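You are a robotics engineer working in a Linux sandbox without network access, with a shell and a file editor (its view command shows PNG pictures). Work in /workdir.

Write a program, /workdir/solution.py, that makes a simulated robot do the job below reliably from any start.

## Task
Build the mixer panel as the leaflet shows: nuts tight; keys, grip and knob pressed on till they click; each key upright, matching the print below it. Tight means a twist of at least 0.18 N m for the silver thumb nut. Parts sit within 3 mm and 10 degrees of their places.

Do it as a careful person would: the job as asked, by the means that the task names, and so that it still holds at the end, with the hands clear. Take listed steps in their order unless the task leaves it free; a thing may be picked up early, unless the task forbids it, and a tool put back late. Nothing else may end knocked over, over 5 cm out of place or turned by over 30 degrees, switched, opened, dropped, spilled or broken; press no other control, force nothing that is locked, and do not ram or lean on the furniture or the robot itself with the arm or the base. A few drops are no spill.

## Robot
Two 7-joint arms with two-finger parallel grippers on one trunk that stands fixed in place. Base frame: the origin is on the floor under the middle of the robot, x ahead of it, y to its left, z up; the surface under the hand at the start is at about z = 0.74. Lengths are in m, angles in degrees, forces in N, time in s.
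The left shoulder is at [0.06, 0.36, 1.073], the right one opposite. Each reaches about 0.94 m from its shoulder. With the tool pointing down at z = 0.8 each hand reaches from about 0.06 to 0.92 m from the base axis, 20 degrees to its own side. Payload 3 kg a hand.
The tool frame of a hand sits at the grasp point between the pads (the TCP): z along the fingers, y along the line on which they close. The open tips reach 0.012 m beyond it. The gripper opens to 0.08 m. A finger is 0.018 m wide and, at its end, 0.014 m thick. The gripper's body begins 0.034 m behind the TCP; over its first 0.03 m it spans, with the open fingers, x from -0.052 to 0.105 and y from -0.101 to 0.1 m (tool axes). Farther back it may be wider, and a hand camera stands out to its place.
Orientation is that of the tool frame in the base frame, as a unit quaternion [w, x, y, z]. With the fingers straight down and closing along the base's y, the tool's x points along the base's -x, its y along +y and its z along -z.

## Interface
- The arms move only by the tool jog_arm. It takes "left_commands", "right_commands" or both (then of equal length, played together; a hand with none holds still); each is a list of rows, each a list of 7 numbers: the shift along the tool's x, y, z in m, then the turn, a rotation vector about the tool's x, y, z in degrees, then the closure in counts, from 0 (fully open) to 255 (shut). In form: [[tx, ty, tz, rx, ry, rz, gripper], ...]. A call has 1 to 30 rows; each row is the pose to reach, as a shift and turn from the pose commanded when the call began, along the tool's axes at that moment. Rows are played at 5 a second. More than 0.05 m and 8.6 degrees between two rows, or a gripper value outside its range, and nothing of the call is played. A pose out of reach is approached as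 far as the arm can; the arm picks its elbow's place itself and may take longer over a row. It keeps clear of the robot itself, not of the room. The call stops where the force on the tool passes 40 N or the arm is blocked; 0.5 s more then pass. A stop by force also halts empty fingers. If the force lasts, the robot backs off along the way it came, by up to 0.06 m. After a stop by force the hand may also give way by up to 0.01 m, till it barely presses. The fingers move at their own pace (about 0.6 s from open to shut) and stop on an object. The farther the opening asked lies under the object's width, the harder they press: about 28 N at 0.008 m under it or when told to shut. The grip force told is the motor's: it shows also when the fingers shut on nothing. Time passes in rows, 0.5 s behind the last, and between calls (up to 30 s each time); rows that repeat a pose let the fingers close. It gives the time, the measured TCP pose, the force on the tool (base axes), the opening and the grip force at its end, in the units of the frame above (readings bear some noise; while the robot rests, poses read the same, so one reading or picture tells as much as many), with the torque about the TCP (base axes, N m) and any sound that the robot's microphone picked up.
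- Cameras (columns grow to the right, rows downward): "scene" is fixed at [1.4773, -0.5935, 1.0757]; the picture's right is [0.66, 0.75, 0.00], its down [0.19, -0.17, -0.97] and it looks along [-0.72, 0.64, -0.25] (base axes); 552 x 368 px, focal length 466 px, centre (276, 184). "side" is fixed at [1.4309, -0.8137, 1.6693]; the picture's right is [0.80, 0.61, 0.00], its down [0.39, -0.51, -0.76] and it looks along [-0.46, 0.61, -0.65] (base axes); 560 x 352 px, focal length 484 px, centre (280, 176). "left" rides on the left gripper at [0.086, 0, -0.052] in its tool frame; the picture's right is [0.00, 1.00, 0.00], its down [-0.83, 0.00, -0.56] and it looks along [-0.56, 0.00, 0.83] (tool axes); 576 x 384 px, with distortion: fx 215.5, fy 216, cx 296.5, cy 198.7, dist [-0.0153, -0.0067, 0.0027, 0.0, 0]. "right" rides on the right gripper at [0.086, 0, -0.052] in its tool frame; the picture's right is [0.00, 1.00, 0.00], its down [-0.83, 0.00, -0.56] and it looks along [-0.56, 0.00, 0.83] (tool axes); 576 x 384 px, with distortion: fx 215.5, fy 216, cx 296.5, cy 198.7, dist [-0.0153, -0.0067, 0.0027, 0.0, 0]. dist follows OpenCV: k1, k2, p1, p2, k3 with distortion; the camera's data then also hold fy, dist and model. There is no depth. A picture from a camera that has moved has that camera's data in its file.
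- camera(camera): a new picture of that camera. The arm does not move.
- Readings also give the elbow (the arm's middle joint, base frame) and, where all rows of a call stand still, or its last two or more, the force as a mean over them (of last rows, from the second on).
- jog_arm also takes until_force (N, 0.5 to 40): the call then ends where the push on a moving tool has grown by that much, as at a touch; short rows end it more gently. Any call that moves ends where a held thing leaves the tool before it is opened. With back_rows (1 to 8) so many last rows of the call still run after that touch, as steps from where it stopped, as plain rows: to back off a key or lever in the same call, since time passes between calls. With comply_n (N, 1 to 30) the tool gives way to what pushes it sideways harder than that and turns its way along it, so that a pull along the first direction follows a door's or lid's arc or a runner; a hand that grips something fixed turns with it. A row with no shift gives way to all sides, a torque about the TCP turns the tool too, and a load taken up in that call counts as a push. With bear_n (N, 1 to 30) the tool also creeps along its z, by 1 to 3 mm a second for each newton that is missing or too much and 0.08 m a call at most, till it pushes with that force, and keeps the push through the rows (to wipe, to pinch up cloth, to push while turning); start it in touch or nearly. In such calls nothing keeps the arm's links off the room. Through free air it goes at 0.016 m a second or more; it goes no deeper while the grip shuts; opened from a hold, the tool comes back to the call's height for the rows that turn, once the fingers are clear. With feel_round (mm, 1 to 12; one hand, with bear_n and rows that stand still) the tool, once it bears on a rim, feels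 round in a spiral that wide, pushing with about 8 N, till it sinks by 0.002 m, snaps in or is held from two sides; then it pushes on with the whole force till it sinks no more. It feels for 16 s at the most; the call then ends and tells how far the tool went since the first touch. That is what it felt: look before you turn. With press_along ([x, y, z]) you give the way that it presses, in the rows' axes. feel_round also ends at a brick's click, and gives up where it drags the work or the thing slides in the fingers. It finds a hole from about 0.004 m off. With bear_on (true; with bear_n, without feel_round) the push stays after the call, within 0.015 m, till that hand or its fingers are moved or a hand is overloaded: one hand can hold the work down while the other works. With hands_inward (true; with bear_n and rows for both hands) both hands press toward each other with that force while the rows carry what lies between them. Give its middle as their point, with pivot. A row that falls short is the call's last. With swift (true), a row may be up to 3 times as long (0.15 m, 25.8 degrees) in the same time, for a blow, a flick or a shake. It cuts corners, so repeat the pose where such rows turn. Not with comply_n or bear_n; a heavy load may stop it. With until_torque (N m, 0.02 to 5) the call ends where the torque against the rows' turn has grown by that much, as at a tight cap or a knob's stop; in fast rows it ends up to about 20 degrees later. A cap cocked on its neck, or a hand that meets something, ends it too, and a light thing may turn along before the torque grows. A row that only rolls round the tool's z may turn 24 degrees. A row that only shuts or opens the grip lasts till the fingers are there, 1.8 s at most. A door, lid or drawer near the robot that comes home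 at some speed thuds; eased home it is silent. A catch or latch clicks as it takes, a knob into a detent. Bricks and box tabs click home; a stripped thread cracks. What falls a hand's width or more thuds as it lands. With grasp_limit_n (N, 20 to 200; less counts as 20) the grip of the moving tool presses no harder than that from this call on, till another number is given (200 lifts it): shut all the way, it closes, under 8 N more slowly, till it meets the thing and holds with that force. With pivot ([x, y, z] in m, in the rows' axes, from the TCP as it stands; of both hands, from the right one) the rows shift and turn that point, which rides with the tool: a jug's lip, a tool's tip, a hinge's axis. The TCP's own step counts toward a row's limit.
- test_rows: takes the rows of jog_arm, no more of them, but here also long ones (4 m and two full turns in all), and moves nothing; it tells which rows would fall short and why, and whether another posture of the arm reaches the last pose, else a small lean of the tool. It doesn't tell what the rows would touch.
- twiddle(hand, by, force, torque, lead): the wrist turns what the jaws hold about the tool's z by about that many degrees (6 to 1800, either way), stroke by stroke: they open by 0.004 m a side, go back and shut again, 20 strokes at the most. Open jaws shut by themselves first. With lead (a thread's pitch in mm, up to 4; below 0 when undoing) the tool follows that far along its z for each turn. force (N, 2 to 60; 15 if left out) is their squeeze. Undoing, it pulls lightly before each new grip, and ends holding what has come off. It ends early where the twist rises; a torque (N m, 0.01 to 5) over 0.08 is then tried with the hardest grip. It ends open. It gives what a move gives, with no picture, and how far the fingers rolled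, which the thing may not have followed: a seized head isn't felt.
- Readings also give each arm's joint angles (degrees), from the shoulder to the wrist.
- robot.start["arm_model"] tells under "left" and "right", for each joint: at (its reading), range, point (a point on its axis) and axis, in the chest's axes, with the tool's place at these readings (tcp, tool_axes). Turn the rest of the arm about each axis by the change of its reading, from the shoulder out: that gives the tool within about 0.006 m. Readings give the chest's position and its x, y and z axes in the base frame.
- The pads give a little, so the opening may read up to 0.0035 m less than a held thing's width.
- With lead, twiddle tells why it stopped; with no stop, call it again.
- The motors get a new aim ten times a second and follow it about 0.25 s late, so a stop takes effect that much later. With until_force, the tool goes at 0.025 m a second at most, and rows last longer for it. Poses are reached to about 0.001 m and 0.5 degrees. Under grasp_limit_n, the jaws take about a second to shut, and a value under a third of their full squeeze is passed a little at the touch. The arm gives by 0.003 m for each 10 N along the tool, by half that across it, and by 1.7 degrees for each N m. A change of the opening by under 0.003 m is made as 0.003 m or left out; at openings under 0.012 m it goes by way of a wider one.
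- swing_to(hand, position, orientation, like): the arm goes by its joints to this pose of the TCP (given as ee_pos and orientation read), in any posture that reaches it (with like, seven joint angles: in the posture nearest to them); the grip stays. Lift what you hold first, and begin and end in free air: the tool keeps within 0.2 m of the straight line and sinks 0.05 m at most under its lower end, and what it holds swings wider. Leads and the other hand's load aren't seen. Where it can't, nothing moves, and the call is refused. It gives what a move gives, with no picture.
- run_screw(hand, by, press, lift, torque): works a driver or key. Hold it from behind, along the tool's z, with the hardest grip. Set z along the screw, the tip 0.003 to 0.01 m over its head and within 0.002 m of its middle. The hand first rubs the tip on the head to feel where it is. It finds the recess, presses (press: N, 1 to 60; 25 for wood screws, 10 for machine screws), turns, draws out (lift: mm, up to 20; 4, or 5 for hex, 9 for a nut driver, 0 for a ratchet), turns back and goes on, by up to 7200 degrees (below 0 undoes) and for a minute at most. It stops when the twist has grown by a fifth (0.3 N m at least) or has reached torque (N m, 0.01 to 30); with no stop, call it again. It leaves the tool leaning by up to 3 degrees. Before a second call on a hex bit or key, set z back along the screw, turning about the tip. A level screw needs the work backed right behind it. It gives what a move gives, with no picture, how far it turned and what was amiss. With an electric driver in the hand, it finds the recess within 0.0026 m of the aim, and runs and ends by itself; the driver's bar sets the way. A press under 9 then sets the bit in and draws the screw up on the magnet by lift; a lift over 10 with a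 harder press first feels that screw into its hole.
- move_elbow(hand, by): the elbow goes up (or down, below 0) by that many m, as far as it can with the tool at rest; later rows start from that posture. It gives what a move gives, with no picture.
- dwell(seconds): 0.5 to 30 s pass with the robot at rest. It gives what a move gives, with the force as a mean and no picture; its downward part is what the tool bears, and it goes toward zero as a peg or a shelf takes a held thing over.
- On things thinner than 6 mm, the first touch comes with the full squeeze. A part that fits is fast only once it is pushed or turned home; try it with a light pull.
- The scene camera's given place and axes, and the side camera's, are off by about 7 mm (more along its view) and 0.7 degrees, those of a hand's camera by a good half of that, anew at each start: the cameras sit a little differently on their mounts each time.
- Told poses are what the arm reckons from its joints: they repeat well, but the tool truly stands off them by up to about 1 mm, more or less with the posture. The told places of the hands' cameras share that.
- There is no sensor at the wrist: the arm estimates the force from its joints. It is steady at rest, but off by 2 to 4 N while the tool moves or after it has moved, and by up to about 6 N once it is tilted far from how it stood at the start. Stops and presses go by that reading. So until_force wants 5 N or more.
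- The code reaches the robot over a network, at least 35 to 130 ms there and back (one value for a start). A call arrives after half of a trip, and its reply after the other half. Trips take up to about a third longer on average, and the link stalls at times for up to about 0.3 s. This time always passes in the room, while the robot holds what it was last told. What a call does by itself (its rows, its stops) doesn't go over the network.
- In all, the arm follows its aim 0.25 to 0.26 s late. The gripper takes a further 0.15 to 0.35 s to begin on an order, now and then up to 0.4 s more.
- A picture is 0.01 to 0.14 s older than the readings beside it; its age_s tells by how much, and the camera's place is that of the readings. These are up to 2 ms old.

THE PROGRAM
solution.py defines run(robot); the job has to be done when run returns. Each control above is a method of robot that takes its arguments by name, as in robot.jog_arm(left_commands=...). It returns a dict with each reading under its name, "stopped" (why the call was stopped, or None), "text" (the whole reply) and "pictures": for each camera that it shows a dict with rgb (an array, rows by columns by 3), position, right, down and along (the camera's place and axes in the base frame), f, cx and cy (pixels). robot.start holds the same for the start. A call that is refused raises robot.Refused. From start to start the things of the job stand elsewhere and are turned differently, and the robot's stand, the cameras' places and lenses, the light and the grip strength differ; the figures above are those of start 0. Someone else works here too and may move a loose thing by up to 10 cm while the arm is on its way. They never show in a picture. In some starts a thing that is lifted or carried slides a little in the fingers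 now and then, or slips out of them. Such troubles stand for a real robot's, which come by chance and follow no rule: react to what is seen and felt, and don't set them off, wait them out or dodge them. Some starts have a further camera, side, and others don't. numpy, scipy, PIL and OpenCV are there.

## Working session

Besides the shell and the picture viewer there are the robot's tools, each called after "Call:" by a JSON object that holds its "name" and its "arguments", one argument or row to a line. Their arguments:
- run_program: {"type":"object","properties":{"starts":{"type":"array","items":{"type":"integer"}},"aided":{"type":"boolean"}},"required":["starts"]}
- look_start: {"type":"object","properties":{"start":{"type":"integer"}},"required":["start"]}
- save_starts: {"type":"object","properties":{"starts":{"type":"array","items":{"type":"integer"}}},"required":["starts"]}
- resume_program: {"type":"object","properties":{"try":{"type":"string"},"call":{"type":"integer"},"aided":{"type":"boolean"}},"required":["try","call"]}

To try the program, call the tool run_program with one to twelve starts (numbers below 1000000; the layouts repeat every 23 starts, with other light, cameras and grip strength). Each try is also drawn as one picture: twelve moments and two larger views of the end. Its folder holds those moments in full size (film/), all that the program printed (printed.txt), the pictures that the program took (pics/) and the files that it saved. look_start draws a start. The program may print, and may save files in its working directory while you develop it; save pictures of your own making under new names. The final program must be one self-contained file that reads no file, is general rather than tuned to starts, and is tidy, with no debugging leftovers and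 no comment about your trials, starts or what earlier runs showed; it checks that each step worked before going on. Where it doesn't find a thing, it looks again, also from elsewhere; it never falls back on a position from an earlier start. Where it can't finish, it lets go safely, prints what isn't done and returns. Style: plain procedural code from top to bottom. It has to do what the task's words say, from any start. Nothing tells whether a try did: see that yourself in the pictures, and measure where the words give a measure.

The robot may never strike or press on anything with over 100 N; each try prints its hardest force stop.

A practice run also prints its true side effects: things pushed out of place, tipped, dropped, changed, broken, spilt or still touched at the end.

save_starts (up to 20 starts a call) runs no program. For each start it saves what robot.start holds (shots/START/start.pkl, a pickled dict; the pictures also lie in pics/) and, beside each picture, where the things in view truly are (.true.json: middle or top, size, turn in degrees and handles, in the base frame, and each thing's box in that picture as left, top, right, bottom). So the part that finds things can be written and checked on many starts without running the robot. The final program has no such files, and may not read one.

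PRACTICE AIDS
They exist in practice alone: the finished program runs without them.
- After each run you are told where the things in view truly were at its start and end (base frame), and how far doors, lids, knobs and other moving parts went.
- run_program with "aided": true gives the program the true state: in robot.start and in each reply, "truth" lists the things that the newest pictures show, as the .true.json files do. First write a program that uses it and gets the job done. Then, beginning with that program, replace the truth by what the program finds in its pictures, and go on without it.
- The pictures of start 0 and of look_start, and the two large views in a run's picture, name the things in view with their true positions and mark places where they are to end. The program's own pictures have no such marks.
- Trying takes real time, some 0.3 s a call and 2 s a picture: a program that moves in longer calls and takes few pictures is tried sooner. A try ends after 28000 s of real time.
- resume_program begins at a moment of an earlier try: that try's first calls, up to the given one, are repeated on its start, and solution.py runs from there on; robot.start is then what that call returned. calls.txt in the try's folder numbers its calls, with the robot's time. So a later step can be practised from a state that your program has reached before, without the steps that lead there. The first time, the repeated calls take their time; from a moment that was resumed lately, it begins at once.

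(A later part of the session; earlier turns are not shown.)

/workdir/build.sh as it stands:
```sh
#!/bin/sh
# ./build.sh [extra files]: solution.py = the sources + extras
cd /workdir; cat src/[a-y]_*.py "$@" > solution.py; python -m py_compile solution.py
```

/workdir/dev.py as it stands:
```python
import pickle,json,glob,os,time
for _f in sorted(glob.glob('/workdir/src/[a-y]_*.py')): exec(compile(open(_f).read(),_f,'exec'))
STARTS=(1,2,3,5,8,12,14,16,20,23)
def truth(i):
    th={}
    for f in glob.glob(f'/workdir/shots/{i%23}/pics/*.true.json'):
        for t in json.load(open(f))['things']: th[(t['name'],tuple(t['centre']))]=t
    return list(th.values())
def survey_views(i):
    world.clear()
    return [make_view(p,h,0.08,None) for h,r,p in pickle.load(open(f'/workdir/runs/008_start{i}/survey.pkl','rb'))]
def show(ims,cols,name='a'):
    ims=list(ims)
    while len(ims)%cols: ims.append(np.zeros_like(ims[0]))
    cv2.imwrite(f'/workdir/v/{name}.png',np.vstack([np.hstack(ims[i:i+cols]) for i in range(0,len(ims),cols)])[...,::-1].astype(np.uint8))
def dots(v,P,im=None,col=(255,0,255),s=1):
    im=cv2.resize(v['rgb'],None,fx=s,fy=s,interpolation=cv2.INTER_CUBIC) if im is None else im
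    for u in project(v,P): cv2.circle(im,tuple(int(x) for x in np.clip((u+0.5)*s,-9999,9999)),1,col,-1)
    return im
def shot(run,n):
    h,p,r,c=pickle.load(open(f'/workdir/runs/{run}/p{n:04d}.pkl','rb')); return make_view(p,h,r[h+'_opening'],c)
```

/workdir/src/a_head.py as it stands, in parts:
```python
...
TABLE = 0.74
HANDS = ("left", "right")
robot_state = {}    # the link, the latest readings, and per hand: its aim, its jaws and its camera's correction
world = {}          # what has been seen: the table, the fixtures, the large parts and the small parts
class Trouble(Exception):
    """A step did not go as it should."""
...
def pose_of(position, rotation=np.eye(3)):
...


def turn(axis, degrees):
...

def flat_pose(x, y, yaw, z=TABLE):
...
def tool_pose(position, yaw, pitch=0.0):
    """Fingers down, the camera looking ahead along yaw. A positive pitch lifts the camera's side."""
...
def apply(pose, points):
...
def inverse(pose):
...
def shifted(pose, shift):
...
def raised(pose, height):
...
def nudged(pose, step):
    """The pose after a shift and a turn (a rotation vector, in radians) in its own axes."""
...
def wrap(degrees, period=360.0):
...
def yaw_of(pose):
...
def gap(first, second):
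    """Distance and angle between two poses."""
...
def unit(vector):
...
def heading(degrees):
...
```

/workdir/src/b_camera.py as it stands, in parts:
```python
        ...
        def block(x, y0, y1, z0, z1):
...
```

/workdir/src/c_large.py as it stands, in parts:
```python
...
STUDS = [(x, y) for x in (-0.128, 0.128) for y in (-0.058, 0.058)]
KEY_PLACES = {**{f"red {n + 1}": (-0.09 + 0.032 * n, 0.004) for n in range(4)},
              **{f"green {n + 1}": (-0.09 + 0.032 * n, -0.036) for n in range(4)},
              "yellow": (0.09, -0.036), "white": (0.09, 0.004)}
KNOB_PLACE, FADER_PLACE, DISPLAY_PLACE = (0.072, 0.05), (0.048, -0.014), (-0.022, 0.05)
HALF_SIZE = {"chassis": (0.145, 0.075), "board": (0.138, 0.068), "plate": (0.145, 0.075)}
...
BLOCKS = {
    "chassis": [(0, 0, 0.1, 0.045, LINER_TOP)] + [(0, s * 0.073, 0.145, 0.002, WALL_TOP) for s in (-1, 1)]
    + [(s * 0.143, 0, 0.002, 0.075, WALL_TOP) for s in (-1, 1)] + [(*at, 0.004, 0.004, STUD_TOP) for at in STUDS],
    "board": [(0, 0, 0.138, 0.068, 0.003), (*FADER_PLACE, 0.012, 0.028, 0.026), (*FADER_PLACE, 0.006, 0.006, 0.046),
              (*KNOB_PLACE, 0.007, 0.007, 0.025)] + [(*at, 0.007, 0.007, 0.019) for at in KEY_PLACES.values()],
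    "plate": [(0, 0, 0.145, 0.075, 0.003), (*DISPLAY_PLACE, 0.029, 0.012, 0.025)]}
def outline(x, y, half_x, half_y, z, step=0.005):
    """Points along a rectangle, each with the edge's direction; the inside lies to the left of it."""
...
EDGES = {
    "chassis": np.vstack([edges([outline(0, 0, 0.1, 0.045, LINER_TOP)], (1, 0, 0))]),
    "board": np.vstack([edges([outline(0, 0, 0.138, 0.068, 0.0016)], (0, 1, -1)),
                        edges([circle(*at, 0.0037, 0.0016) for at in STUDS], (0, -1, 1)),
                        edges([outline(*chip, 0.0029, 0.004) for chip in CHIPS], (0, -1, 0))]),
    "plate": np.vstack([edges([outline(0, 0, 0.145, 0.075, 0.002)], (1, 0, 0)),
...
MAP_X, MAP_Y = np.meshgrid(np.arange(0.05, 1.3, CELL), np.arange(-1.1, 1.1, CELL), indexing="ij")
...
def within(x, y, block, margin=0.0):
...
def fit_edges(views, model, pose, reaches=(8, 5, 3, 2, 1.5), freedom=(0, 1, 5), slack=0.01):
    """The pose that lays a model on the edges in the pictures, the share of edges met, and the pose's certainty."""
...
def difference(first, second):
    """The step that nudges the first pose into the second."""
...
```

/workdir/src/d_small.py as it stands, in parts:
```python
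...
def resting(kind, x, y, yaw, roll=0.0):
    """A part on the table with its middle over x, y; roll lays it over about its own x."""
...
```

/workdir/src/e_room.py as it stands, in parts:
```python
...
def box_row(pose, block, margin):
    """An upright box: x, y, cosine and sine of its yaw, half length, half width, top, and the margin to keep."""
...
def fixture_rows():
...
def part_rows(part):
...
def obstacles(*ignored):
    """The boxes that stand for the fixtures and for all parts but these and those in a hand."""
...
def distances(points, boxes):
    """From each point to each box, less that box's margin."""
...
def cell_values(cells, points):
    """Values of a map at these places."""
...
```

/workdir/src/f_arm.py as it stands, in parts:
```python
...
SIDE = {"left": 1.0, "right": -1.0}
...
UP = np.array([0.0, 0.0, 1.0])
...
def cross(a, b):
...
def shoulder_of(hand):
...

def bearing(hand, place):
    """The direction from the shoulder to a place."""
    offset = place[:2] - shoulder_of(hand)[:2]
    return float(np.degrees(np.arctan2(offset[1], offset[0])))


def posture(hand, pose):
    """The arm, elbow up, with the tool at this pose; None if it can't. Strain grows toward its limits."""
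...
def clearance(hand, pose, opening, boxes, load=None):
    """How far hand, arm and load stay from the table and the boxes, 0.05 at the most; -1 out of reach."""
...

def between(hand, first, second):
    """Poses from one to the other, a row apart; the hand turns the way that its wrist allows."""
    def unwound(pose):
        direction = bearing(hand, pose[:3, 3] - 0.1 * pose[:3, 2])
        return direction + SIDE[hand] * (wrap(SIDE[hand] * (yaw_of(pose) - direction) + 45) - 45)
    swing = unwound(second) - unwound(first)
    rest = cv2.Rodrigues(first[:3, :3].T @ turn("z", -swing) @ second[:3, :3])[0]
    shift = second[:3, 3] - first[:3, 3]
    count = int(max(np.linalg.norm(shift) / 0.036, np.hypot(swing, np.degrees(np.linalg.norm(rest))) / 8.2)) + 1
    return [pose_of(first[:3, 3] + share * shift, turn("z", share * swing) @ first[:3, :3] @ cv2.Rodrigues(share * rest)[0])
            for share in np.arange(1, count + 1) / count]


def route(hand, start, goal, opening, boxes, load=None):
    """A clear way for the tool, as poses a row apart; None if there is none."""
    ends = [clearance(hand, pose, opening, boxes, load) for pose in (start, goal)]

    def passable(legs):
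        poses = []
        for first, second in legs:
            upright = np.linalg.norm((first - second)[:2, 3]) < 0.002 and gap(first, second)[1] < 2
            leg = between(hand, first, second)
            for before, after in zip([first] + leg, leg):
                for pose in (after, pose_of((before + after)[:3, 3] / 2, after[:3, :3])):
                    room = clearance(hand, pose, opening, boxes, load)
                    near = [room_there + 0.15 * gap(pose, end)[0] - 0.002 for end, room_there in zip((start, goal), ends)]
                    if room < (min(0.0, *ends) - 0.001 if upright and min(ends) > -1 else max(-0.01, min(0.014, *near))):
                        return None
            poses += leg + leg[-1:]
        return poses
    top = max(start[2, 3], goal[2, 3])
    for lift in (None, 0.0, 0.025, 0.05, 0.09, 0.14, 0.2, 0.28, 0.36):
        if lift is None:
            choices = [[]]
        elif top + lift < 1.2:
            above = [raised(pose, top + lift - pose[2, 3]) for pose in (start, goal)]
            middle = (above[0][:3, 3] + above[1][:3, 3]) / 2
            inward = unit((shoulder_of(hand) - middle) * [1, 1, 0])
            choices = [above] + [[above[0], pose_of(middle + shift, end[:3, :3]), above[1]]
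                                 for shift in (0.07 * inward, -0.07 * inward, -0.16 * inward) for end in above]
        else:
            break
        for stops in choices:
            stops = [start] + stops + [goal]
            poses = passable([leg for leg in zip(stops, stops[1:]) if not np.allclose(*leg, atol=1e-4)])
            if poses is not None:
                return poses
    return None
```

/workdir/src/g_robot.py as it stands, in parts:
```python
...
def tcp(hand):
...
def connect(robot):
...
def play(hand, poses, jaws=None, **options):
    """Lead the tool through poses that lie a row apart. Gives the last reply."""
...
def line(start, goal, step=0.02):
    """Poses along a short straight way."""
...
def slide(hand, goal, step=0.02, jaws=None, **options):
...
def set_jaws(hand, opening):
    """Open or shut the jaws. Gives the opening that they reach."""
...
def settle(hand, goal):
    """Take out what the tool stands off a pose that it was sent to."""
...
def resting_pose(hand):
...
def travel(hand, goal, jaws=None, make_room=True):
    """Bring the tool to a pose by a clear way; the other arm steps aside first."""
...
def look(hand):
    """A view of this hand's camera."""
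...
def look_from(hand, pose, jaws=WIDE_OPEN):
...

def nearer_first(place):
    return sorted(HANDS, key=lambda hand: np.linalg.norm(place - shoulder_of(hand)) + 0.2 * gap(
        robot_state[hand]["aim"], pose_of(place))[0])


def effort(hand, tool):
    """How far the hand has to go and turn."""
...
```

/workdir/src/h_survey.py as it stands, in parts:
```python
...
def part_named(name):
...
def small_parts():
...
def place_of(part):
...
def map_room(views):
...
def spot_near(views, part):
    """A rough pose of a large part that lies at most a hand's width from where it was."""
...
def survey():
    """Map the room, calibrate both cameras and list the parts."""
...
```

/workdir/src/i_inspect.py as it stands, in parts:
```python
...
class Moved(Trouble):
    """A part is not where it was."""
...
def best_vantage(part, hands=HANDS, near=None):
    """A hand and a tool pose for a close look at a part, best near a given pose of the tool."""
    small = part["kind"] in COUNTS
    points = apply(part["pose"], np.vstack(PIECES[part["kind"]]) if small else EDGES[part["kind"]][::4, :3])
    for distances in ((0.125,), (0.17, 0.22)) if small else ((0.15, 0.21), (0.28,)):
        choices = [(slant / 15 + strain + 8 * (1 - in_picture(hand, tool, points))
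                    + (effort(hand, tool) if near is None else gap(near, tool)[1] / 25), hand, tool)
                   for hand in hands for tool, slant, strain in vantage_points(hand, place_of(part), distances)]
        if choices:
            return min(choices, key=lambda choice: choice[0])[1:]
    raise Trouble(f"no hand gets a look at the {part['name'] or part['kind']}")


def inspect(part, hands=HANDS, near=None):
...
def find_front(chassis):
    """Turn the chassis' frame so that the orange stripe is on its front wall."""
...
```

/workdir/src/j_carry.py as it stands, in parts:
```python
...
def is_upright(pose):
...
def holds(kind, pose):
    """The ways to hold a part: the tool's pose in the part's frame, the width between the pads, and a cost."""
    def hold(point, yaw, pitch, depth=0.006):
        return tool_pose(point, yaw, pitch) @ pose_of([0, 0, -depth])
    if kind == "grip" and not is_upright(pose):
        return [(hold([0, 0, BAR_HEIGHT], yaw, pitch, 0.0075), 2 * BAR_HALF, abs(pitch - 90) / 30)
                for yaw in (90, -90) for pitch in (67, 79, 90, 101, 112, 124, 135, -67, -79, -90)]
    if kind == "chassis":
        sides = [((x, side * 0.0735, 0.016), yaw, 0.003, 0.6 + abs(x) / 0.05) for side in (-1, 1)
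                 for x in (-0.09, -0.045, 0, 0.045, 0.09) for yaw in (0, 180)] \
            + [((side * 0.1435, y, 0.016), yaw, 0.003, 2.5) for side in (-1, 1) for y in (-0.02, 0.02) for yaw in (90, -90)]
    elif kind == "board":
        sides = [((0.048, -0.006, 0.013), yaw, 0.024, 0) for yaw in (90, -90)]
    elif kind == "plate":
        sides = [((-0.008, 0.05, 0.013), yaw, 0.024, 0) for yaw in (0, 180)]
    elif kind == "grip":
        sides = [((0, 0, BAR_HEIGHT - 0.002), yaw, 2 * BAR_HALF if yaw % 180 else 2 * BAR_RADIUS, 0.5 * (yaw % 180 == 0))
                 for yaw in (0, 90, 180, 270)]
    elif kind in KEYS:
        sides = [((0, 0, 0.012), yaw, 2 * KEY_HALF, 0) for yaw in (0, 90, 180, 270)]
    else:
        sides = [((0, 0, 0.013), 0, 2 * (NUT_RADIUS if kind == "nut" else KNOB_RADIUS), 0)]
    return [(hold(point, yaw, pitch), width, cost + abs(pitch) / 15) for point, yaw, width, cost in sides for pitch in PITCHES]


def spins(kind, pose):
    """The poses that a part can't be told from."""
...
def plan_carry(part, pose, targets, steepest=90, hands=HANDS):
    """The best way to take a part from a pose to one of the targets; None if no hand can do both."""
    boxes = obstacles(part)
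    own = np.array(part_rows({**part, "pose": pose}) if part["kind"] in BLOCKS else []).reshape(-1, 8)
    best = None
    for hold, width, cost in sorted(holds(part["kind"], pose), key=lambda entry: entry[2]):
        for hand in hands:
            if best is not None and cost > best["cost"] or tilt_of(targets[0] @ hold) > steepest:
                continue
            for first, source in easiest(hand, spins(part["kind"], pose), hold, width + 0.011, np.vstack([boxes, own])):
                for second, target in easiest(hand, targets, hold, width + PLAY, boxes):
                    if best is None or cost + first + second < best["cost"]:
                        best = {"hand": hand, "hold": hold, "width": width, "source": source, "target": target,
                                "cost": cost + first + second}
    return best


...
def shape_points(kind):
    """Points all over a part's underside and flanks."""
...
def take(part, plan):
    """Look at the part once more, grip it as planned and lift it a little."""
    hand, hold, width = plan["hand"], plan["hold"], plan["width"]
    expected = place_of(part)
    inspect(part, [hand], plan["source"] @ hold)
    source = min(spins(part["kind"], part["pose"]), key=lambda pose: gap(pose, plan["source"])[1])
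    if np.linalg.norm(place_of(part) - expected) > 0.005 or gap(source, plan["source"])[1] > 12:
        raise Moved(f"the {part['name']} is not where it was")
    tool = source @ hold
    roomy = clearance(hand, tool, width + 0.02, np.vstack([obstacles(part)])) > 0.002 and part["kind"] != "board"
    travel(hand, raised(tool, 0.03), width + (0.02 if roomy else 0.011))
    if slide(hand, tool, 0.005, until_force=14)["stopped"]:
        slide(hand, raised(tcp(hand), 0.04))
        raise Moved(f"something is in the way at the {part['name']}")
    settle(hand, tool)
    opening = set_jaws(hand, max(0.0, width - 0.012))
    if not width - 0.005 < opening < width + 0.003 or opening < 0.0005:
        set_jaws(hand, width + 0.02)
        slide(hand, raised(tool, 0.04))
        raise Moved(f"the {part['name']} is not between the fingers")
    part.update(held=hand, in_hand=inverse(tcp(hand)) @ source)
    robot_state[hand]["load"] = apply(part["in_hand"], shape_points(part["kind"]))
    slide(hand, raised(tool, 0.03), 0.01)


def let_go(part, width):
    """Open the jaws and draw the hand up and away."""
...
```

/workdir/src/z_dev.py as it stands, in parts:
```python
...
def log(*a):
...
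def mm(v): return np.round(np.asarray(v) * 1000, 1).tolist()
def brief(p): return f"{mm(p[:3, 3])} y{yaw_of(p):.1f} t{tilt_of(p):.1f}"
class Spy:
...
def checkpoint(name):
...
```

```bash
cd /workdir
python - <<'E'
s=open('src/f_arm.py').read()
a=s.index("def route(")
s=s[:a]+'''def route(hand, start, goal, opening, boxes, load=None):
    """A clear way for the tool, as poses a row apart; None if there is none."""
    ends = [(pose, clearance(hand, pose, opening, boxes, load)) for pose in (start, goal)]
    verdicts = {}

    def passable(first, second):
        key = first.tobytes() + second.tobytes()
        if key not in verdicts:
            upright = np.linalg.norm((first - second)[:2, 3]) < 0.002 and gap(first, second)[1] < 2
            leg = between(hand, first, second)
            samples = [pose for before, after in zip([first] + leg, leg)
                       for pose in (after, pose_of((before + after)[:3, 3] / 2, after[:3, :3]))]
            verdicts[key] = all(clearance(hand, pose, opening, boxes, load) >= least_room(pose, upright)
                                for pose in samples[len(leg)::3] + samples)
        return verdicts[key]

    def least_room(pose, upright):
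        """Close to a tight end, the way may be as tight as that end."""
        return min([0.013] + [room - 0.002 + (0 if upright and gap(pose, end)[0] < 0.1 else 0.12 * gap(pose, end)[0])
                              for end, room in ends if room > -1 or gap(pose, end)[0] < 0.04])

    def exits(end):
        inward = unit((shoulder_of(hand) - end[:3, 3]) * [1, 1, 0])
        ways = [[end]]
        for rise in (0.0, 0.025, 0.05, 0.09, 0.15, 0.24, 0.34):
            if end[2, 3] + rise < 1.2:
                first = [end] + [raised(end, min(rise, 0.05))] * (rise > 0 and end[2, 3] < TABLE + 0.12)
                ways += [first + [shifted(end, rise * UP + back * inward)] for back in (0.0, 0.06, 0.14, -0.09)
                         if rise or back > 0]
        return [way for way in ways if len(way) == 1 or posture(hand, way[-1])]

    def length(stops):
        return sum(np.linalg.norm((a - b)[:3, 3]) + 0.01 for a, b in zip(stops, stops[1:]))
    for stops in sorted((out + back[::-1] for out in exits(start) for back in exits(goal)), key=length):
        legs = [leg for leg in zip(stops, stops[1:]) if not np.allclose(*leg, atol=1e-5)]
        if all(passable(*leg) for leg in sorted(legs, key=lambda leg: gap(*leg)[0] + gap(*leg)[1])):
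            return [pose for leg in legs for pose in between(hand, *leg) + [leg[1]]]
    return None
'''
s=s.replace('''def between(hand, first, second):
    """Poses from one to the other, a row apart; the hand turns the way that its wrist allows."""
    def unwound(pose):
        direction = bearing(hand, pose[:3, 3] - 0.1 * pose[:3, 2])
        return direction + SIDE[hand] * (wrap(SIDE[hand] * (yaw_of(pose) - direction) + 45) - 45)
    swing = unwound(second) - unwound(first)
''','''def unwound(hand, pose):
    """The tool's yaw, counted through the turns that the wrist allows."""
    direction = bearing(hand, pose[:3, 3] - 0.1 * pose[:3, 2])
    return direction + SIDE[hand] * (wrap(SIDE[hand] * (yaw_of(pose) - direction) + 45) - 45)


def between(hand, first, second):
    """Poses from one to the other, a row apart."""
    swing = unwound(hand, second) - unwound(hand, first)
''')
s=s.replace('''def bearing(hand, place):''','''def stretch(hand, points):
    """The level distance of places from the shoulder."""
    return np.linalg.norm(np.asarray(points)[..., :2] - shoulder_of(hand)[:2], axis=-1)


def bearing(hand, place):''')
open('src/f_arm.py','w').write(s)
s=open('src/g_robot.py').read()
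a=s.index("def nearer_first")
s=s[:a]+'''def effort(hand, tool, start=None):
    """How far the hand has to go and turn."""
    start = robot_state[hand]["aim"] if start is None else start
    return gap(start, tool)[0] / 0.2 + abs(unwound(hand, tool) - unwound(hand, start)) / 45 \\
        + np.linalg.norm(start[:3, 2] - tool[:3, 2])
'''
open('src/g_robot.py','w').write(s)
s=open('src/i_inspect.py').read()
s=s.replace('''
                    + (effort(hand, tool) if near is None else gap(near, tool)[1] / 25), hand, tool)''','''
                    + (effort(hand, tool) if near is None else 2 * effort(hand, tool, near)), hand, tool)''')
open('src/i_inspect.py','w').write(s)
s=open('src/j_carry.py').read()
a=s.index('''    if kind == "chassis":\n        sides'''); b=s.index('''    elif kind == "board":''')
s=s[:a]+s[b:].replace('    elif kind == "board":','    if kind == "board":',1)
s=s.replace("np.vstack([obstacles(part)])","obstacles(part)")
s+='''

def lower(hand, goal, beyond=0.002, force=8):
    """Go straight down to a pose, slowly at the end, till a touch. Gives how far above that pose the tool stands."""
    start, slow = robot_state[hand]["aim"], raised(goal, 0.005)
    poses = (line(start, slow, 0.005) if start[2, 3] > slow[2, 3] else []) + line(slow, raised(goal, -beyond), 0.002)
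    play(hand, poses + poses[-1:], until_force=force)
    return float(tcp(hand)[2, 3] - goal[2, 3])


def carry_to_table(part, plan):
    """Take a part and put it down on the table."""
    take(part, plan)
    hand, tool = plan["hand"], plan["target"] @ plan["hold"]
    travel(hand, raised(tool, 0.025))
    lower(hand, tool, 0.0005)
    let_go(part, plan["width"] + 0.004)
    if part["kind"] in BLOCKS or is_upright(plan["target"]):
        part["pose"] = flat_pose(*part["pose"][:2, 3], yaw_of(part["pose"]))
'''
open('src/j_carry.py','w').write(s)
E
cat > src/k_shift.py <<'E'


# ---------------------------------------------------------------- making room

UPRIGHT_REACH = 0.775   # how far from its shoulder a hand works with the fingers straight down


def footprint_row(kind, pose, margin=0.0):
    return box_row(pose, (0, 0, *HALF_SIZE[kind], 0.05), margin)


def solid_rows(part):
    """The boxes that a large part has to stay clear of when it slides."""
    return np.array(fixture_rows() + [footprint_row(other["kind"], other["pose"]) for other in world["parts"]
                                      if other["kind"] in BLOCKS and other is not part]).reshape(-1, 8)


def loose_parts():
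    return [part for part in small_parts() if not part["fitted"]]


def in_the_way(zone):
    """The loose small parts that lie in a zone of boxes."""
    return [part for part in loose_parts()
            if distances(place_of(part)[None], zone).min() < (0.026 if part["kind"] == "grip" else 0.015)]


def free_spots(part, zone, prices):
    """Places on the table with room round them, outside a zone; the cheapest first."""
    spots = np.stack([MAP_X, MAP_Y, np.full_like(MAP_X, TABLE)], -1)[::3, ::3].reshape(-1, 3)
    reach = np.min([stretch(hand, spots) for hand in HANDS], 0)
    spots = spots[(cell_values(world["inland"], spots) > 0.04) & (reach < UPRIGHT_REACH) & (reach > 0.3) & (spots[:, 0] > 0.3)]
    room = distances(spots, np.vstack([obstacles(part), zone])).min(1) - (0.012 if part["kind"] == "grip" else 0)
    spots, room = spots[room > 0.022], room[room > 0.022]
    chosen = []
    for spot in spots[np.argsort(prices(spots) + (0.045 - room).clip(0) * 25)]:
        if all(np.linalg.norm(spot - other) > 0.028 for other in chosen):
            chosen.append(spot)
            yield spot


def stands_at(kind, spot, lying):
    """The poses in which a part can be put down at a spot, as groups that a hand can choose from."""
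    if kind in ("nut", "knob"):
        return [spins(kind, resting(kind, *spot[:2], 0))]
    return [[resting(kind, *spot[:2], yaw, 90 * lying)] for yaw in range(0, 360, 20)]


def set_aside(part, zone, prices, then=None, roll=None):
    """Move a small part to a free spot; then(pose) prices what is to follow from there, None if it can't."""
    kind = part["kind"]
    roll = (0 if is_upright(part["pose"]) else 90) if roll is None else roll
    for spot in itertools.islice(free_spots(part, zone, prices), 25):
        targets = [resting(kind, *spot[:2], yaw, roll) for yaw in range(0, 360, 15)]
        for _ in range(1 if kind in ("nut", "knob") else 6):
            plan = plan_carry(part, part["pose"], targets) if targets else None
            if plan is None:
                break
            if then is None or then(plan["target"]):
                carry_to_table(part, plan)
                return True
            targets = [target for target in targets if gap(target, plan["target"])[1] > 25]
    return False


def clear_out(zone, reserved):
    """Move the small parts that lie in a zone to spots outside the reserved one."""
    while in_the_way(zone):
        for part in sorted(in_the_way(zone), key=lambda p: min(effort(h, tool_pose(place_of(p), 0)) for h in HANDS)):
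            if not part["exact"]:
                inspect(part)
            place = place_of(part)
            if set_aside(part, np.vstack([zone, reserved]), lambda spots: np.linalg.norm(spots - place, axis=1)
                         + 3 * (np.min([stretch(hand, spots) for hand in HANDS], 0) - 0.72).clip(0)):
                break
        else:
            raise Trouble("a small part can't be moved out of the way")


# ---------------------------------------------------------------- sliding the chassis into reach

SLIDING_RADIUS = 0.15   # the lever of the table's friction against turning
STROKE_STEP = 0.02
HANDLES = {"board": (0.048, -0.006), "plate": (-0.008, 0.05)}


def placed(states, points):
    """Points of the chassis, for states of x, y and yaw in radians."""
    cos, sin = np.cos(states[:, 2:]), np.sin(states[:, 2:])
    x, y = np.array(points)[:, :2].T
    return np.stack([states[:, :1] + cos * x - sin * y, states[:, 1:2] + sin * x + cos * y], -1)


def room_map(boxes):
    """Per cell, the distance to these boxes at the table's level."""
    cells = np.stack([MAP_X, MAP_Y, np.full_like(MAP_X, TABLE)], -1).reshape(-1, 3)
    return np.min([distances(cells, box[None])[:, 0] for box in boxes] + [np.full(len(cells), 1.0)], 0).reshape(MAP_X.shape)


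def out_of_reach(states, fixtures):
    """By how much the work on the chassis lies beyond where the hands can do it; below 0 when within."""
    points = placed(states, STUDS + list(KEY_PLACES.values()) + [KNOB_PLACE])
    nearest = np.min([stretch(hand, points) for hand in HANDS], 0)
    excess = [nearest.max(1) - UPRIGHT_REACH, 0.3 - nearest.min(1), 0.27 - points[..., 0].min(1),
              0.068 - cell_values(fixtures, points).min(1)]
    for name, handle in HANDLES.items():
        part = part_named(name)
        if not part["fitted"]:
            now = {hand: stretch(hand, apply(part["pose"], [*handle, 0])) for hand in HANDS}
            hands = [hand for hand in HANDS if now[hand] <= max(0.74, min(now.values()))]
            excess.append(np.min([stretch(hand, placed(states, [handle])[:, 0]) for hand in hands], 0) - UPRIGHT_REACH)
    return np.max(excess, 0)


def dragged(states, studs, pulls):
    """The states after these studs are pulled a short way: the chassis trails like a sledge on a rope."""
    for _ in range(2):
        cos, sin = np.cos(states[:, 2]), np.sin(states[:, 2])
        lever = np.c_[cos * studs[:, 0] - sin * studs[:, 1], sin * studs[:, 0] + cos * studs[:, 1]]
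        yaw = states[:, 2] + (lever[:, 0] * pulls[:, 1] - lever[:, 1] * pulls[:, 0]) / 2 / (SLIDING_RADIUS ** 2 + (lever ** 2).sum(1))
        cos, sin = np.cos(yaw), np.sin(yaw)
        states = np.c_[states[:, :2] + lever + pulls / 2
                       - np.c_[cos * studs[:, 0] - sin * studs[:, 1], sin * studs[:, 0] + cos * studs[:, 1]], yaw]
    return states


def plan_strokes(chassis, banned):
    """Pulls on the studs that bring the chassis into reach: for each the stud and the poses on the way."""
    start = np.array([[*chassis["pose"][:2, 3], np.radians(yaw_of(chassis["pose"]))]])
    fixtures = room_map(fixture_rows())
    if out_of_reach(start, fixtures)[0] < 0.007:
        return []
    rim = outline(0, 0, *HALF_SIZE["chassis"], 0, 0.04)[:, :2].tolist() + (np.sign(STUDS) * HALF_SIZE["chassis"]).tolist()
    room = np.minimum(room_map(solid_rows(chassis)), world["inland"])
    needed = np.minimum(0.02, cell_values(room, placed(start, rim))[0] - 0.004)
    small = np.array([place_of(part)[:2] for part in loose_parts()]).reshape(-1, 2)
    moves = np.array([(*stud, *(STROKE_STEP * heading(angle)[:2])) for stud in STUDS for angle in range(0, 360, 20)])
    beam, paths, costs, touched, best = start, [[]], np.zeros(1), np.zeros((1, len(small)), bool), (np.inf, None)
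    for depth in range(9):
        parent, move = (index.ravel() for index in np.indices((len(beam), len(moves))))
        states, cost, swept, ends = beam[parent], costs[parent] + 1, touched[parent], []
        first = placed(states, STUDS)[np.arange(len(move)), move // 18]
        for count in range(1, 13):
            states = dragged(states, moves[move, :2], moves[move, 2:])
            stud = first + count * moves[move, 2:]
            reach = np.min([np.maximum(stretch(hand, first), stretch(hand, stud)) for hand in HANDS], 0)
            good = (cell_values(room, placed(states, rim)) > needed).all(1) & (reach < 0.835) & (stud[:, 0] > 0.25) \
                & (np.minimum(cell_values(fixtures, stud), cell_values(fixtures, first)) > 0.045)
            if depth == 0:
                good &= ~np.isin(move, banned)
            offsets = small - states[:, None, :2]
            cos, sin = np.cos(states[:, 2:]), np.sin(states[:, 2:])
            swept = swept | within(cos * offsets[..., 0] + sin * offsets[..., 1], cos * offsets[..., 1] - sin * offsets[..., 0],
                                   (0, 0, *HALF_SIZE["chassis"]), 0.035)
            parent, move, states, cost, swept, first, reach = (
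                column[good] for column in (parent, move, states, cost, swept, first, reach))
            ends.append((parent, move, np.full(len(move), count), states, cost + 0.04 * count + 8 * (reach - 0.78).clip(0), swept))
        parent, move, count, states, cost, swept = (np.concatenate(column) for column in zip(*ends))
        if not len(states):
            break
        excess = out_of_reach(states, fixtures)
        total = cost + 0.8 * swept.sum(1) + np.where(excess < -0.002, 30 * excess.clip(-0.015), np.inf)
        if total.min() < best[0]:
            k = np.argmin(total)
            best = (total[k], paths[parent[k]] + [(move[k], count[k])])
        if cost.min() + 1 + 0.8 * swept[np.argmin(total)].sum() > best[0]:
            break
        order = np.argsort(cost + 0.4 * swept.sum(1) + 45 * excess)
        keep = order[np.sort(np.unique((states[order] / [0.02, 0.02, 0.08]).round(), axis=0, return_index=True)[1])[:200]]
        beam, costs, touched = states[keep], cost[keep], swept[keep]
        paths = [paths[parent[k]] + [(move[k], count[k])] for k in keep]
    if best[1] is None:
        raise Trouble("the chassis can't be brought into reach")
    strokes, state = [], start
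    for move, count in best[1]:
        poses = [flat_pose(*state[0, :2], np.degrees(state[0, 2]))]
        for _ in range(count):
            state = dragged(state, moves[[move], :2], moves[[move], 2:])
            poses.append(flat_pose(*state[0, :2], np.degrees(state[0, 2])))
        strokes.append((move, moves[move, :2], poses))
    return strokes


def stud_grip(chassis, stud, poses):
    """A hand and its poses for pulling a stud along; None if no hand can."""
    others, choices = obstacles(chassis), []
    for hand, yaw, pitch in itertools.product(HANDS, range(0, 360, 20), (0, -15, 20, 32)):
        tools = [tool_pose(apply(pose, [*stud, 0.035]), yaw, pitch) @ pose_of([0, 0, -0.005]) for pose in poses]
        arms = [posture(hand, tool) for tool in (tools[0], tools[-1])]
        if all(arms) and abs(arms[0]["roll"] - arms[1]["roll"]) < 120:
            choices.append((max(arm["strain"] for arm in arms) + abs(pitch) / 20 + effort(hand, tools[0]) / 4, hand, tools))
    for _, hand, tools in sorted(choices, key=lambda choice: choice[0]):
        if all(clearance(hand, tool, 0.024, np.vstack([others, part_rows({**chassis, "pose": pose})])) > -0.0005
               and clearance(hand, tool, 0.024, others) > 0.004 for tool, pose in zip(tools, poses)):
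            return hand, tools
    return None


def corridors():
    """The zones through which the board and the plate may have to come closer."""
    rows = []
    for part in (part for part in map(part_named, HANDLES) if not part["fitted"]):
        hand = min(HANDS, key=lambda hand: stretch(hand, place_of(part)))
        way = max(0.0, stretch(hand, apply(part["pose"], [*HANDLES[part["kind"]], 0])) - 0.77)
        rows += [footprint_row(part["kind"], shifted(part["pose"], -share * way * heading(bearing(hand, place_of(part)))))
                 for share in (0, 0.5, 1)]
    return np.array(rows).reshape(-1, 8)


def bring_chassis():
    """Slide the chassis, a stud at a time, to where the hands reach all of it."""
    chassis, banned = part_named("chassis"), []
    for _ in range(30):
        strokes = plan_strokes(chassis, banned)
        if not strokes:
            return
        move, stud, poses = strokes[0]
        zone = np.array([footprint_row("chassis", pose, 0.018) for pose in poses[1:]])
        if in_the_way(zone):
            clear_out(zone, np.vstack([[footprint_row("chassis", pose, 0.025) for stroke in strokes for pose in stroke[2]],
                                       corridors()]))
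        grip = stud_grip(chassis, stud, poses)
        if grip is None:
            banned.append(move)
            continue
        hand, tools = grip
        inspect(chassis, [hand], tools[0])
        if gap(chassis["pose"], poses[0])[0] > 0.006 or gap(chassis["pose"], poses[0])[1] > 2:
            continue
        start = shifted(tools[0], apply(chassis["pose"], [*stud, 0]) - apply(poses[0], [*stud, 0]))
        travel(hand, raised(start, 0.03), 0.024)
        if lower(hand, start, 0, 12) < 0.003 and 0.0008 < set_jaws(hand, 0.0) < 0.008:
            play(hand, line(start, tools[-1], 0.01) + tools[-1:])
            chassis["pose"] = poses[-1]
        set_jaws(hand, 0.024)
        slide(hand, raised(robot_state[hand]["aim"], 0.035))
        inspect(chassis, [hand])
        banned = []
    raise Trouble("the chassis does not come into reach")
E
cat > t1.py <<'E'
from dev import *
import sys
K={'silver thumb nut':'nut','red key cap':'red','green key cap':'green','white key cap':'white','panel chassis':'chassis','circuit board':'board','face plate':'plate'}
def setup(i):
    V=survey_views(i)[:4]; map_room(V); world['parts']=[]
    for t in truth(i):
        k=K[t['name']]; world['parts'].append(dict(kind=k,name=k,pose=flat_pose(*t['centre'][:2],t['yaw']),exact=True,fitted=False))
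    for h in HANDS: robot_state[h]=dict(aim=resting_pose(h))
if __name__=='__main__':
  for i in STARTS:
    setup(i); c=part_named('chassis'); t0=time.time()
    try: S=plan_strokes(c,[])
    except Trouble as e: print(i,e); continue
    z=np.array([footprint_row('chassis',p,0.018) for s in S for p in s[2]]).reshape(-1,8)
    print(i,round(time.time()-t0,1),np.round(c['pose'][:2,3],2),round(yaw_of(c['pose'])),[(int(m),len(p)-1,stud_grip(c,s,p) is not None) for m,s,p in S],S and (np.round(S[-1][2][-1][:2,3],2),round(yaw_of(S[-1][2][-1])),len(in_the_way(z))))
E
python t1.py
```

```text
Traceback (most recent call last):
  File "/workdir/t1.py", line 12, in <module>
    try: S=plan_strokes(c,[])
           ~~~~~~~~~~~~^^^^^^
  File "/workdir/src/k_shift.py", line 130, in plan_strokes
    fixtures = room_map(fixture_rows())
  File "/workdir/src/k_shift.py", line 97, in room_map
    return np.min([distances(cells, box[None])[:, 0] for box in boxes] + [np.full(len(cells), 1.0)], 0).reshape(MAP_X.shape)
                                    ~~~^^^^^^
TypeError: list indices must be integers or slices, not NoneType
```

```bash
cd /workdir; sed -i 's/distances(cells, box\[None\])/distances(cells, np.array([box]))/' src/k_shift.py; python - <<'E'
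s=open('/workdir/src/k_shift.py').read()
a=s.index("def stands_at"); b=s.index("def set_aside")
open('/workdir/src/k_shift.py','w').write(s[:a]+s[b:])
E
python t1.py
```

```text
1 0.3 [0.77 0.19] 97 [(46, 9, True), (63, 2, True)] (array([0.64, 0.13]), 131, 4)
2 0.4 [0.86 0.01] -176 [(61, 8, True), (59, 8, True), (12, 8, True)] (array([0.68, 0.06]), 101, 3)
3 0.5 [ 0.82 -0.1 ] -171 [(60, 10, True), (30, 8, True), (58, 7, True)] (array([ 0.71, -0.03]), 105, 6)
5 0.2 [0.91 0.08] 17 [(30, 10, True), (63, 9, True)] (array([ 0.7 , -0.03]), 81, 5)
8 0.1 [ 0.41 -0.14] -28 [] []
12 0.1 [0.84 0.07] 79 [(30, 9, True), (43, 3, True)] (array([ 0.73, -0.05]), 93, 3)
14 0.0 [ 0.55 -0.14] 162 [] []
16 0.9 [0.89 0.09] -130 [(47, 5, True), (9, 8, True), (53, 1, True), (28, 1, True), (11, 1, True)] (array([0.71, 0.02]), -86, 5)
20 0.2 [0.87 0.15] -152 [(47, 5, True), (9, 8, True)] (array([0.7, 0.1]), -113, 4)
23 0.1 [0.77 0.12] 91 [(30, 7, True)] (array([ 0.71, -0.01]), 89, 4)
```

```bash
cd /workdir; cat >> src/k_shift.py <<'E'


# ---------------------------------------------------------------- bringing the board or the plate into reach

def rim_of(kind, pose):
    return apply(pose, np.vstack([outline(0, 0, *HALF_SIZE[kind], 0, 0.02)[:, :3],
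                                  np.c_[np.sign(STUDS) * HALF_SIZE[kind], np.zeros(4)]]))


def fingertip_drag(part, hand, shift):
    """The tool's pose and opening for pressing both fingertips on bare spots of a flat part; None if there is none."""
    kind, pose = part["kind"], part["pose"]
    uneven = BLOCKS[kind][1:] + ([(*at, 0.007, 0.007, 0) for at in KEY_PLACES.values()] + [(*FADER_PLACE, 0.01, 0.027, 0),
                                 (*KNOB_PLACE, 0.007, 0.007, 0)] if kind == "plate" else [])
    spots = np.array(list(itertools.product(np.arange(-0.13, 0.131, 0.01), np.arange(-0.065, 0.066, 0.005), [0.0])))
    outward, choices = bearing(hand, place_of(part)), []
    for yaw, opening in itertools.product(np.arange(0, 360, 15) + yaw_of(pose), (0.08, 0.05, 0.025)):
        arm = (opening / 2 + 0.007) * heading(yaw + 90 - yaw_of(pose))
        bare = np.ones(len(spots), bool)
        for tips in (spots - arm, spots + arm):
            bare &= within(*tips.T[:2], (0, 0, *HALF_SIZE[kind]), -0.011)
            bare &= ~np.any([within(*tips.T[:2], block, 0.013 if block[4] else 0.005) for block in uneven], 0)
        places = apply(pose, spots[bare])
        lever = np.abs((places - place_of(part)) @ unit(cross(UP, shift))) / (opening / 2 + 0.007)
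        facing = np.cos(np.radians(yaw - outward))
        for pitch in (0, -18, 22, 34):
            excess = stretch(hand, places) + 0.2 * facing * np.sin(np.radians(pitch)) - 0.755
            costs = 0.6 * lever + (excess.clip(0) / 0.025) ** 2 + abs(pitch) / 25 + (0.08 - opening) * 15
            choices += [(costs[k], places[k], yaw, pitch, opening) for k in np.argsort(costs)[:3] if excess[k] < 0.05]
    others = obstacles(part)
    for _, place, yaw, pitch, opening in sorted(choices, key=lambda choice: choice[0])[:300]:
        tool = tool_pose(np.zeros(3), yaw, pitch)
        tip = min(apply(tool, [[x, 0, 0.012] for x in (-0.009, 0, 0.009)]), key=lambda point: point[2] + 1e-4 * abs(point[0]))
        tool[:3, 3] = place + 0.002 * UP - (tip if pitch else -0.012 * UP)
        if all(clearance(hand, shifted(tool, share * shift + 0.0035 * UP), opening,
                         np.vstack([others, part_rows({**part, "pose": shifted(pose, share * shift)})])) > 0
               for share in (0, 0.5, 1)) and posture(hand, tool) and posture(hand, raised(tool, 0.04)):
            return tool, opening
    return None


def drag_closer(part, hand):
    """Press on a flat part with both fingertips and draw it to where the hand reaches its handle."""
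    kind, solids = part["kind"], solid_rows(part)
    handle = apply(part["pose"], [*HANDLES[kind], 0])
    needed = np.minimum(0.015, distances(rim_of(kind, part["pose"]), solids).min(1) - 0.003)
    choices = []
    for angle in np.arange(-90, 91, 10) + bearing(hand, handle) + 180:
        for length in np.arange(0.01, 0.4, 0.01):
            rim = rim_of(kind, shifted(part["pose"], length * heading(angle)))
            if (distances(rim, solids).min(1) < needed).any() or cell_values(world["inland"], rim).min() < 0.005:
                break
            left = stretch(hand, handle + length * heading(angle)) - 0.755
            if left < 0 or left < stretch(hand, handle) - 0.785:
                zone = np.array([footprint_row(kind, shifted(part["pose"], way * heading(angle)), 0.008)
                                 for way in np.linspace(0.01, length, 8)])
                choices.append((length + 0.08 * len(in_the_way(zone)) + 8 * max(0.0, left), length * heading(angle), zone))
            if left < 0:
                break
    for _, shift, zone in sorted(choices, key=lambda choice: choice[0])[:12]:
        if in_the_way(zone):
            clear_out(zone, np.vstack([corridors(), footprint_row("chassis", part_named("chassis")["pose"], 0.01)]))
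        press = fingertip_drag(part, hand, shift)
        if press is None:
            continue
        tool, opening = press
        before = part["pose"]
        inspect(part, [hand], tool)
        if gap(before, part["pose"])[0] > 0.005 or gap(before, part["pose"])[1] > 2:
            return
        travel(hand, raised(tool, 0.03), opening)
        if lower(hand, tool, 0.003, 6) < 0.003:
            start = tcp(hand)
            robot_state[hand]["aim"] = start
            play(hand, [start] * 4 + line(start, shifted(start, shift), 0.008), bear_n=12,
                 press_along=[float(value) for value in -start[2, :3]])
            part["pose"] = shifted(part["pose"], (tcp(hand) - start)[:3, 3] * [1, 1, 0])
        slide(hand, raised(tcp(hand), 0.04))
        inspect(part, [hand])
        return
    raise Trouble(f"the {part['name']} can't be drawn closer")


def turn_on_table(part, target):
    """Put a flat part down anew, so that a hand can take it from there to the target."""
    kind, solids = part["kind"], solid_rows(part)
    handle, choices = apply(part["pose"], [*HANDLES[kind], 0]), []
    ways = [(hand, hold) for hand in HANDS for hold, _, cost in holds(kind, target) if cost < 1]
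    first = [(hand, hold) for hand, hold in ways if posture(hand, part["pose"] @ hold)]
    last = [(hand, hold) for hand, hold in ways if posture(hand, target @ hold)]
    for x, y, yaw in itertools.product(np.arange(-0.24, 0.13, 0.03), np.arange(-0.39, 0.4, 0.03), range(0, 360, 15)):
        pose = flat_pose(handle[0] + x, handle[1] + y, yaw) @ pose_of([-HANDLES[kind][0], -HANDLES[kind][1], 0])
        choices.append((np.hypot(x, y) + gap(pose, part["pose"])[1] / 900, pose))
    fitting = []
    for cost, pose in sorted(choices, key=lambda choice: choice[0]):
        rim = rim_of(kind, pose)
        if cell_values(world["inland"], rim).min() > 0.005 and distances(rim, solids).min() > 0.015 \
                and all(any(posture(hand, pose @ hold) for hand, hold in ends) for ends in (first, last)):
            zone = np.array([footprint_row(kind, pose, 0.008)])
            fitting.append((cost + 0.08 * len(in_the_way(zone)), pose, zone))
            if len(fitting) == 150:
                break
    for _, pose, zone in sorted(fitting, key=lambda choice: choice[0])[:40]:
        if plan_carry(part, part["pose"], [pose]) and plan_carry(part, pose, [target]):
            clear_out(zone, np.array([footprint_row("chassis", part_named("chassis")["pose"], 0.01)]))
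            plan = plan_carry(part, part["pose"], [pose])
            if plan is not None:
                carry_to_table(part, plan)
                return
    raise Trouble(f"no hand can take the {part['name']} to its place")


def plan_flat(part, target):
    """A plan to carry a flat part to the target; the part is drawn closer or turned till there is one."""
    for _ in range(6):
        plan = plan_carry(part, part["pose"], [target], 23)
        handle = apply(part["pose"], [*HANDLES[part["kind"]], 0])
        hand = min(HANDS, key=lambda hand: stretch(hand, handle))
        far = stretch(hand, handle) > 0.77
        if plan is not None and (plan["cost"] < 4.5 or not far):
            return plan
        if far:
            try:
                drag_closer(part, hand)
            except Trouble:
                if plan is None:
                    raise
                return plan
        else:
            turn_on_table(part, target)
    raise Trouble(f"the {part['name']} does not come into reach")
E
cat > src/l_fit.py <<'E'


# ---------------------------------------------------------------- fitting the board and the plate

SEAT_HEIGHT = {"chassis": 0.0, "board": 0.017, "plate": 0.024}


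def panel():
    return part_named("chassis")["pose"]


def seat(x, y, z):
    return panel() @ pose_of([x, y, z])


def move_panel(pose):
    """Enter the chassis' pose; what is fitted moves with it."""
    change = pose @ inverse(panel())
    for part in world["parts"]:
        if part["fitted"] or part["kind"] == "chassis":
            part["pose"] = change @ part["pose"]


def top_layer():
    return next(part for part in map(part_named, ("plate", "board", "chassis")) if part["fitted"] or part["kind"] == "chassis")


def measure_panel(view):
    """Enter where the panel stands, by the edges of its top layer."""
    layer = top_layer()
    for guess in (lambda: layer["pose"], lambda: raised(spot_near([view], layer), layer["pose"][2, 3] - TABLE)):
        pose, share, _ = fit_edges([view], EDGES[layer["kind"]], guess(), (10, 6, 3, 2, 1.5), slack=0.002)
        if share > 0.45:
            move_panel(pose @ inverse(layer["pose"]) @ panel())
            return
    raise Moved("the panel is not where it was")


def measure_in_hand(view, part):
    """Enter how a flat part sits between the fingers."""
    best = None
    for sag in (0, -0.06, 0.06):
        guess = nudged(view["tool"], [0, 0, 0, 0, sag, 0]) @ part["in_hand"]
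        pose, share, _ = fit_edges([view], EDGES[part["kind"]], guess, (16, 12, 8, 5, 3, 2, 1.5), range(6))
        if best is None or share > best[1]:
            best = (pose, share)
    if best[1] < 0.4:
        raise Trouble(f"the {part['name']} does not sit right in the hand")
    part["in_hand"] = inverse(view["tool"]) @ best[0]
    robot_state[part["held"]]["load"] = apply(part["in_hand"], shape_points(part["kind"]))
    return best[1]


def fit_flat(name):
    """Lower the board or the plate over the studs."""
    part, height = part_named(name), SEAT_HEIGHT[name]
    plan = plan_flat(part, seat(0, 0, height))
    hand = plan["hand"]
    measure_panel(look_from(*best_vantage(top_layer(), [hand], plan["target"] @ plan["hold"])))
    take(part, plan)
    hover = (0.072 if name == "plate" else 0.052) - height
    travel(hand, raised(seat(0, 0, height) @ plan["hold"], hover + 0.008))
    share = measure_in_hand(look(hand), part)
    log("in hand", share, mm(difference(inverse(plan["hold"]), part["in_hand"])))
    tool = seat(0, 0, height) @ inverse(part["in_hand"])
    slide(hand, raised(tool, hover))
    settle(hand, raised(tool, hover))
    above = lower(hand, tool, 0.008)
    share = measure_in_hand(look(hand), part)
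    log("seated", above, share, brief(inverse(panel()) @ tcp(hand) @ part["in_hand"]))
    let_go(part, plan["width"])
    part.update(fitted=True, pose=seat(0, 0, height))
    view = look_from(*best_vantage(part, [hand]))
    pose, share, _ = fit_edges([view], EDGES[name], part["pose"], (12, 8, 5, 3, 2, 1.5), range(6))
    log("after", share, brief(inverse(panel()) @ pose))
E
cat > x1.py <<'E'
def run(robot):
    connect(Spy(robot))
    try:
        survey(); checkpoint('survey')
        c = part_named('chassis'); inspect(c); find_front(c); log('chassis', brief(c['pose'])); checkpoint('front')
        bring_chassis(); log('chassis', brief(c['pose'])); checkpoint('chassis')
        fit_flat('board'); checkpoint('board')
        fit_flat('plate'); checkpoint('plate')
    except Exception: log(traceback.format_exc()); print(traceback.format_exc()[-300:]); checkpoint('end')
E
cat >> src/z_dev.py <<'E'
def traced(name, show=lambda *a, **k: ''):
    f = globals()[name]
    def g(*a, **k):
        t0 = time.time(); r = f(*a, **k)
        log('>>', name, show(r, *a), f'{time.time() - t0:.1f}s'); return r
    g.__name__ = name; globals()[name] = g
traced('plan_strokes', lambda r, *a: [(int(m), len(p) - 1, brief(p[-1])) for m, s, p in r])
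traced('measure_large', lambda r, v, p: (p['name'], brief(p['pose'])))
traced('measure_small', lambda r, v, p: (p['name'], brief(p['pose'])))
traced('carry_to_table', lambda r, p, plan: (p['name'], plan['hand'], brief(p['pose']), round(plan['cost'], 1)))
E
./build.sh src/z_dev.py x1.py
```

```text
(no output)
```

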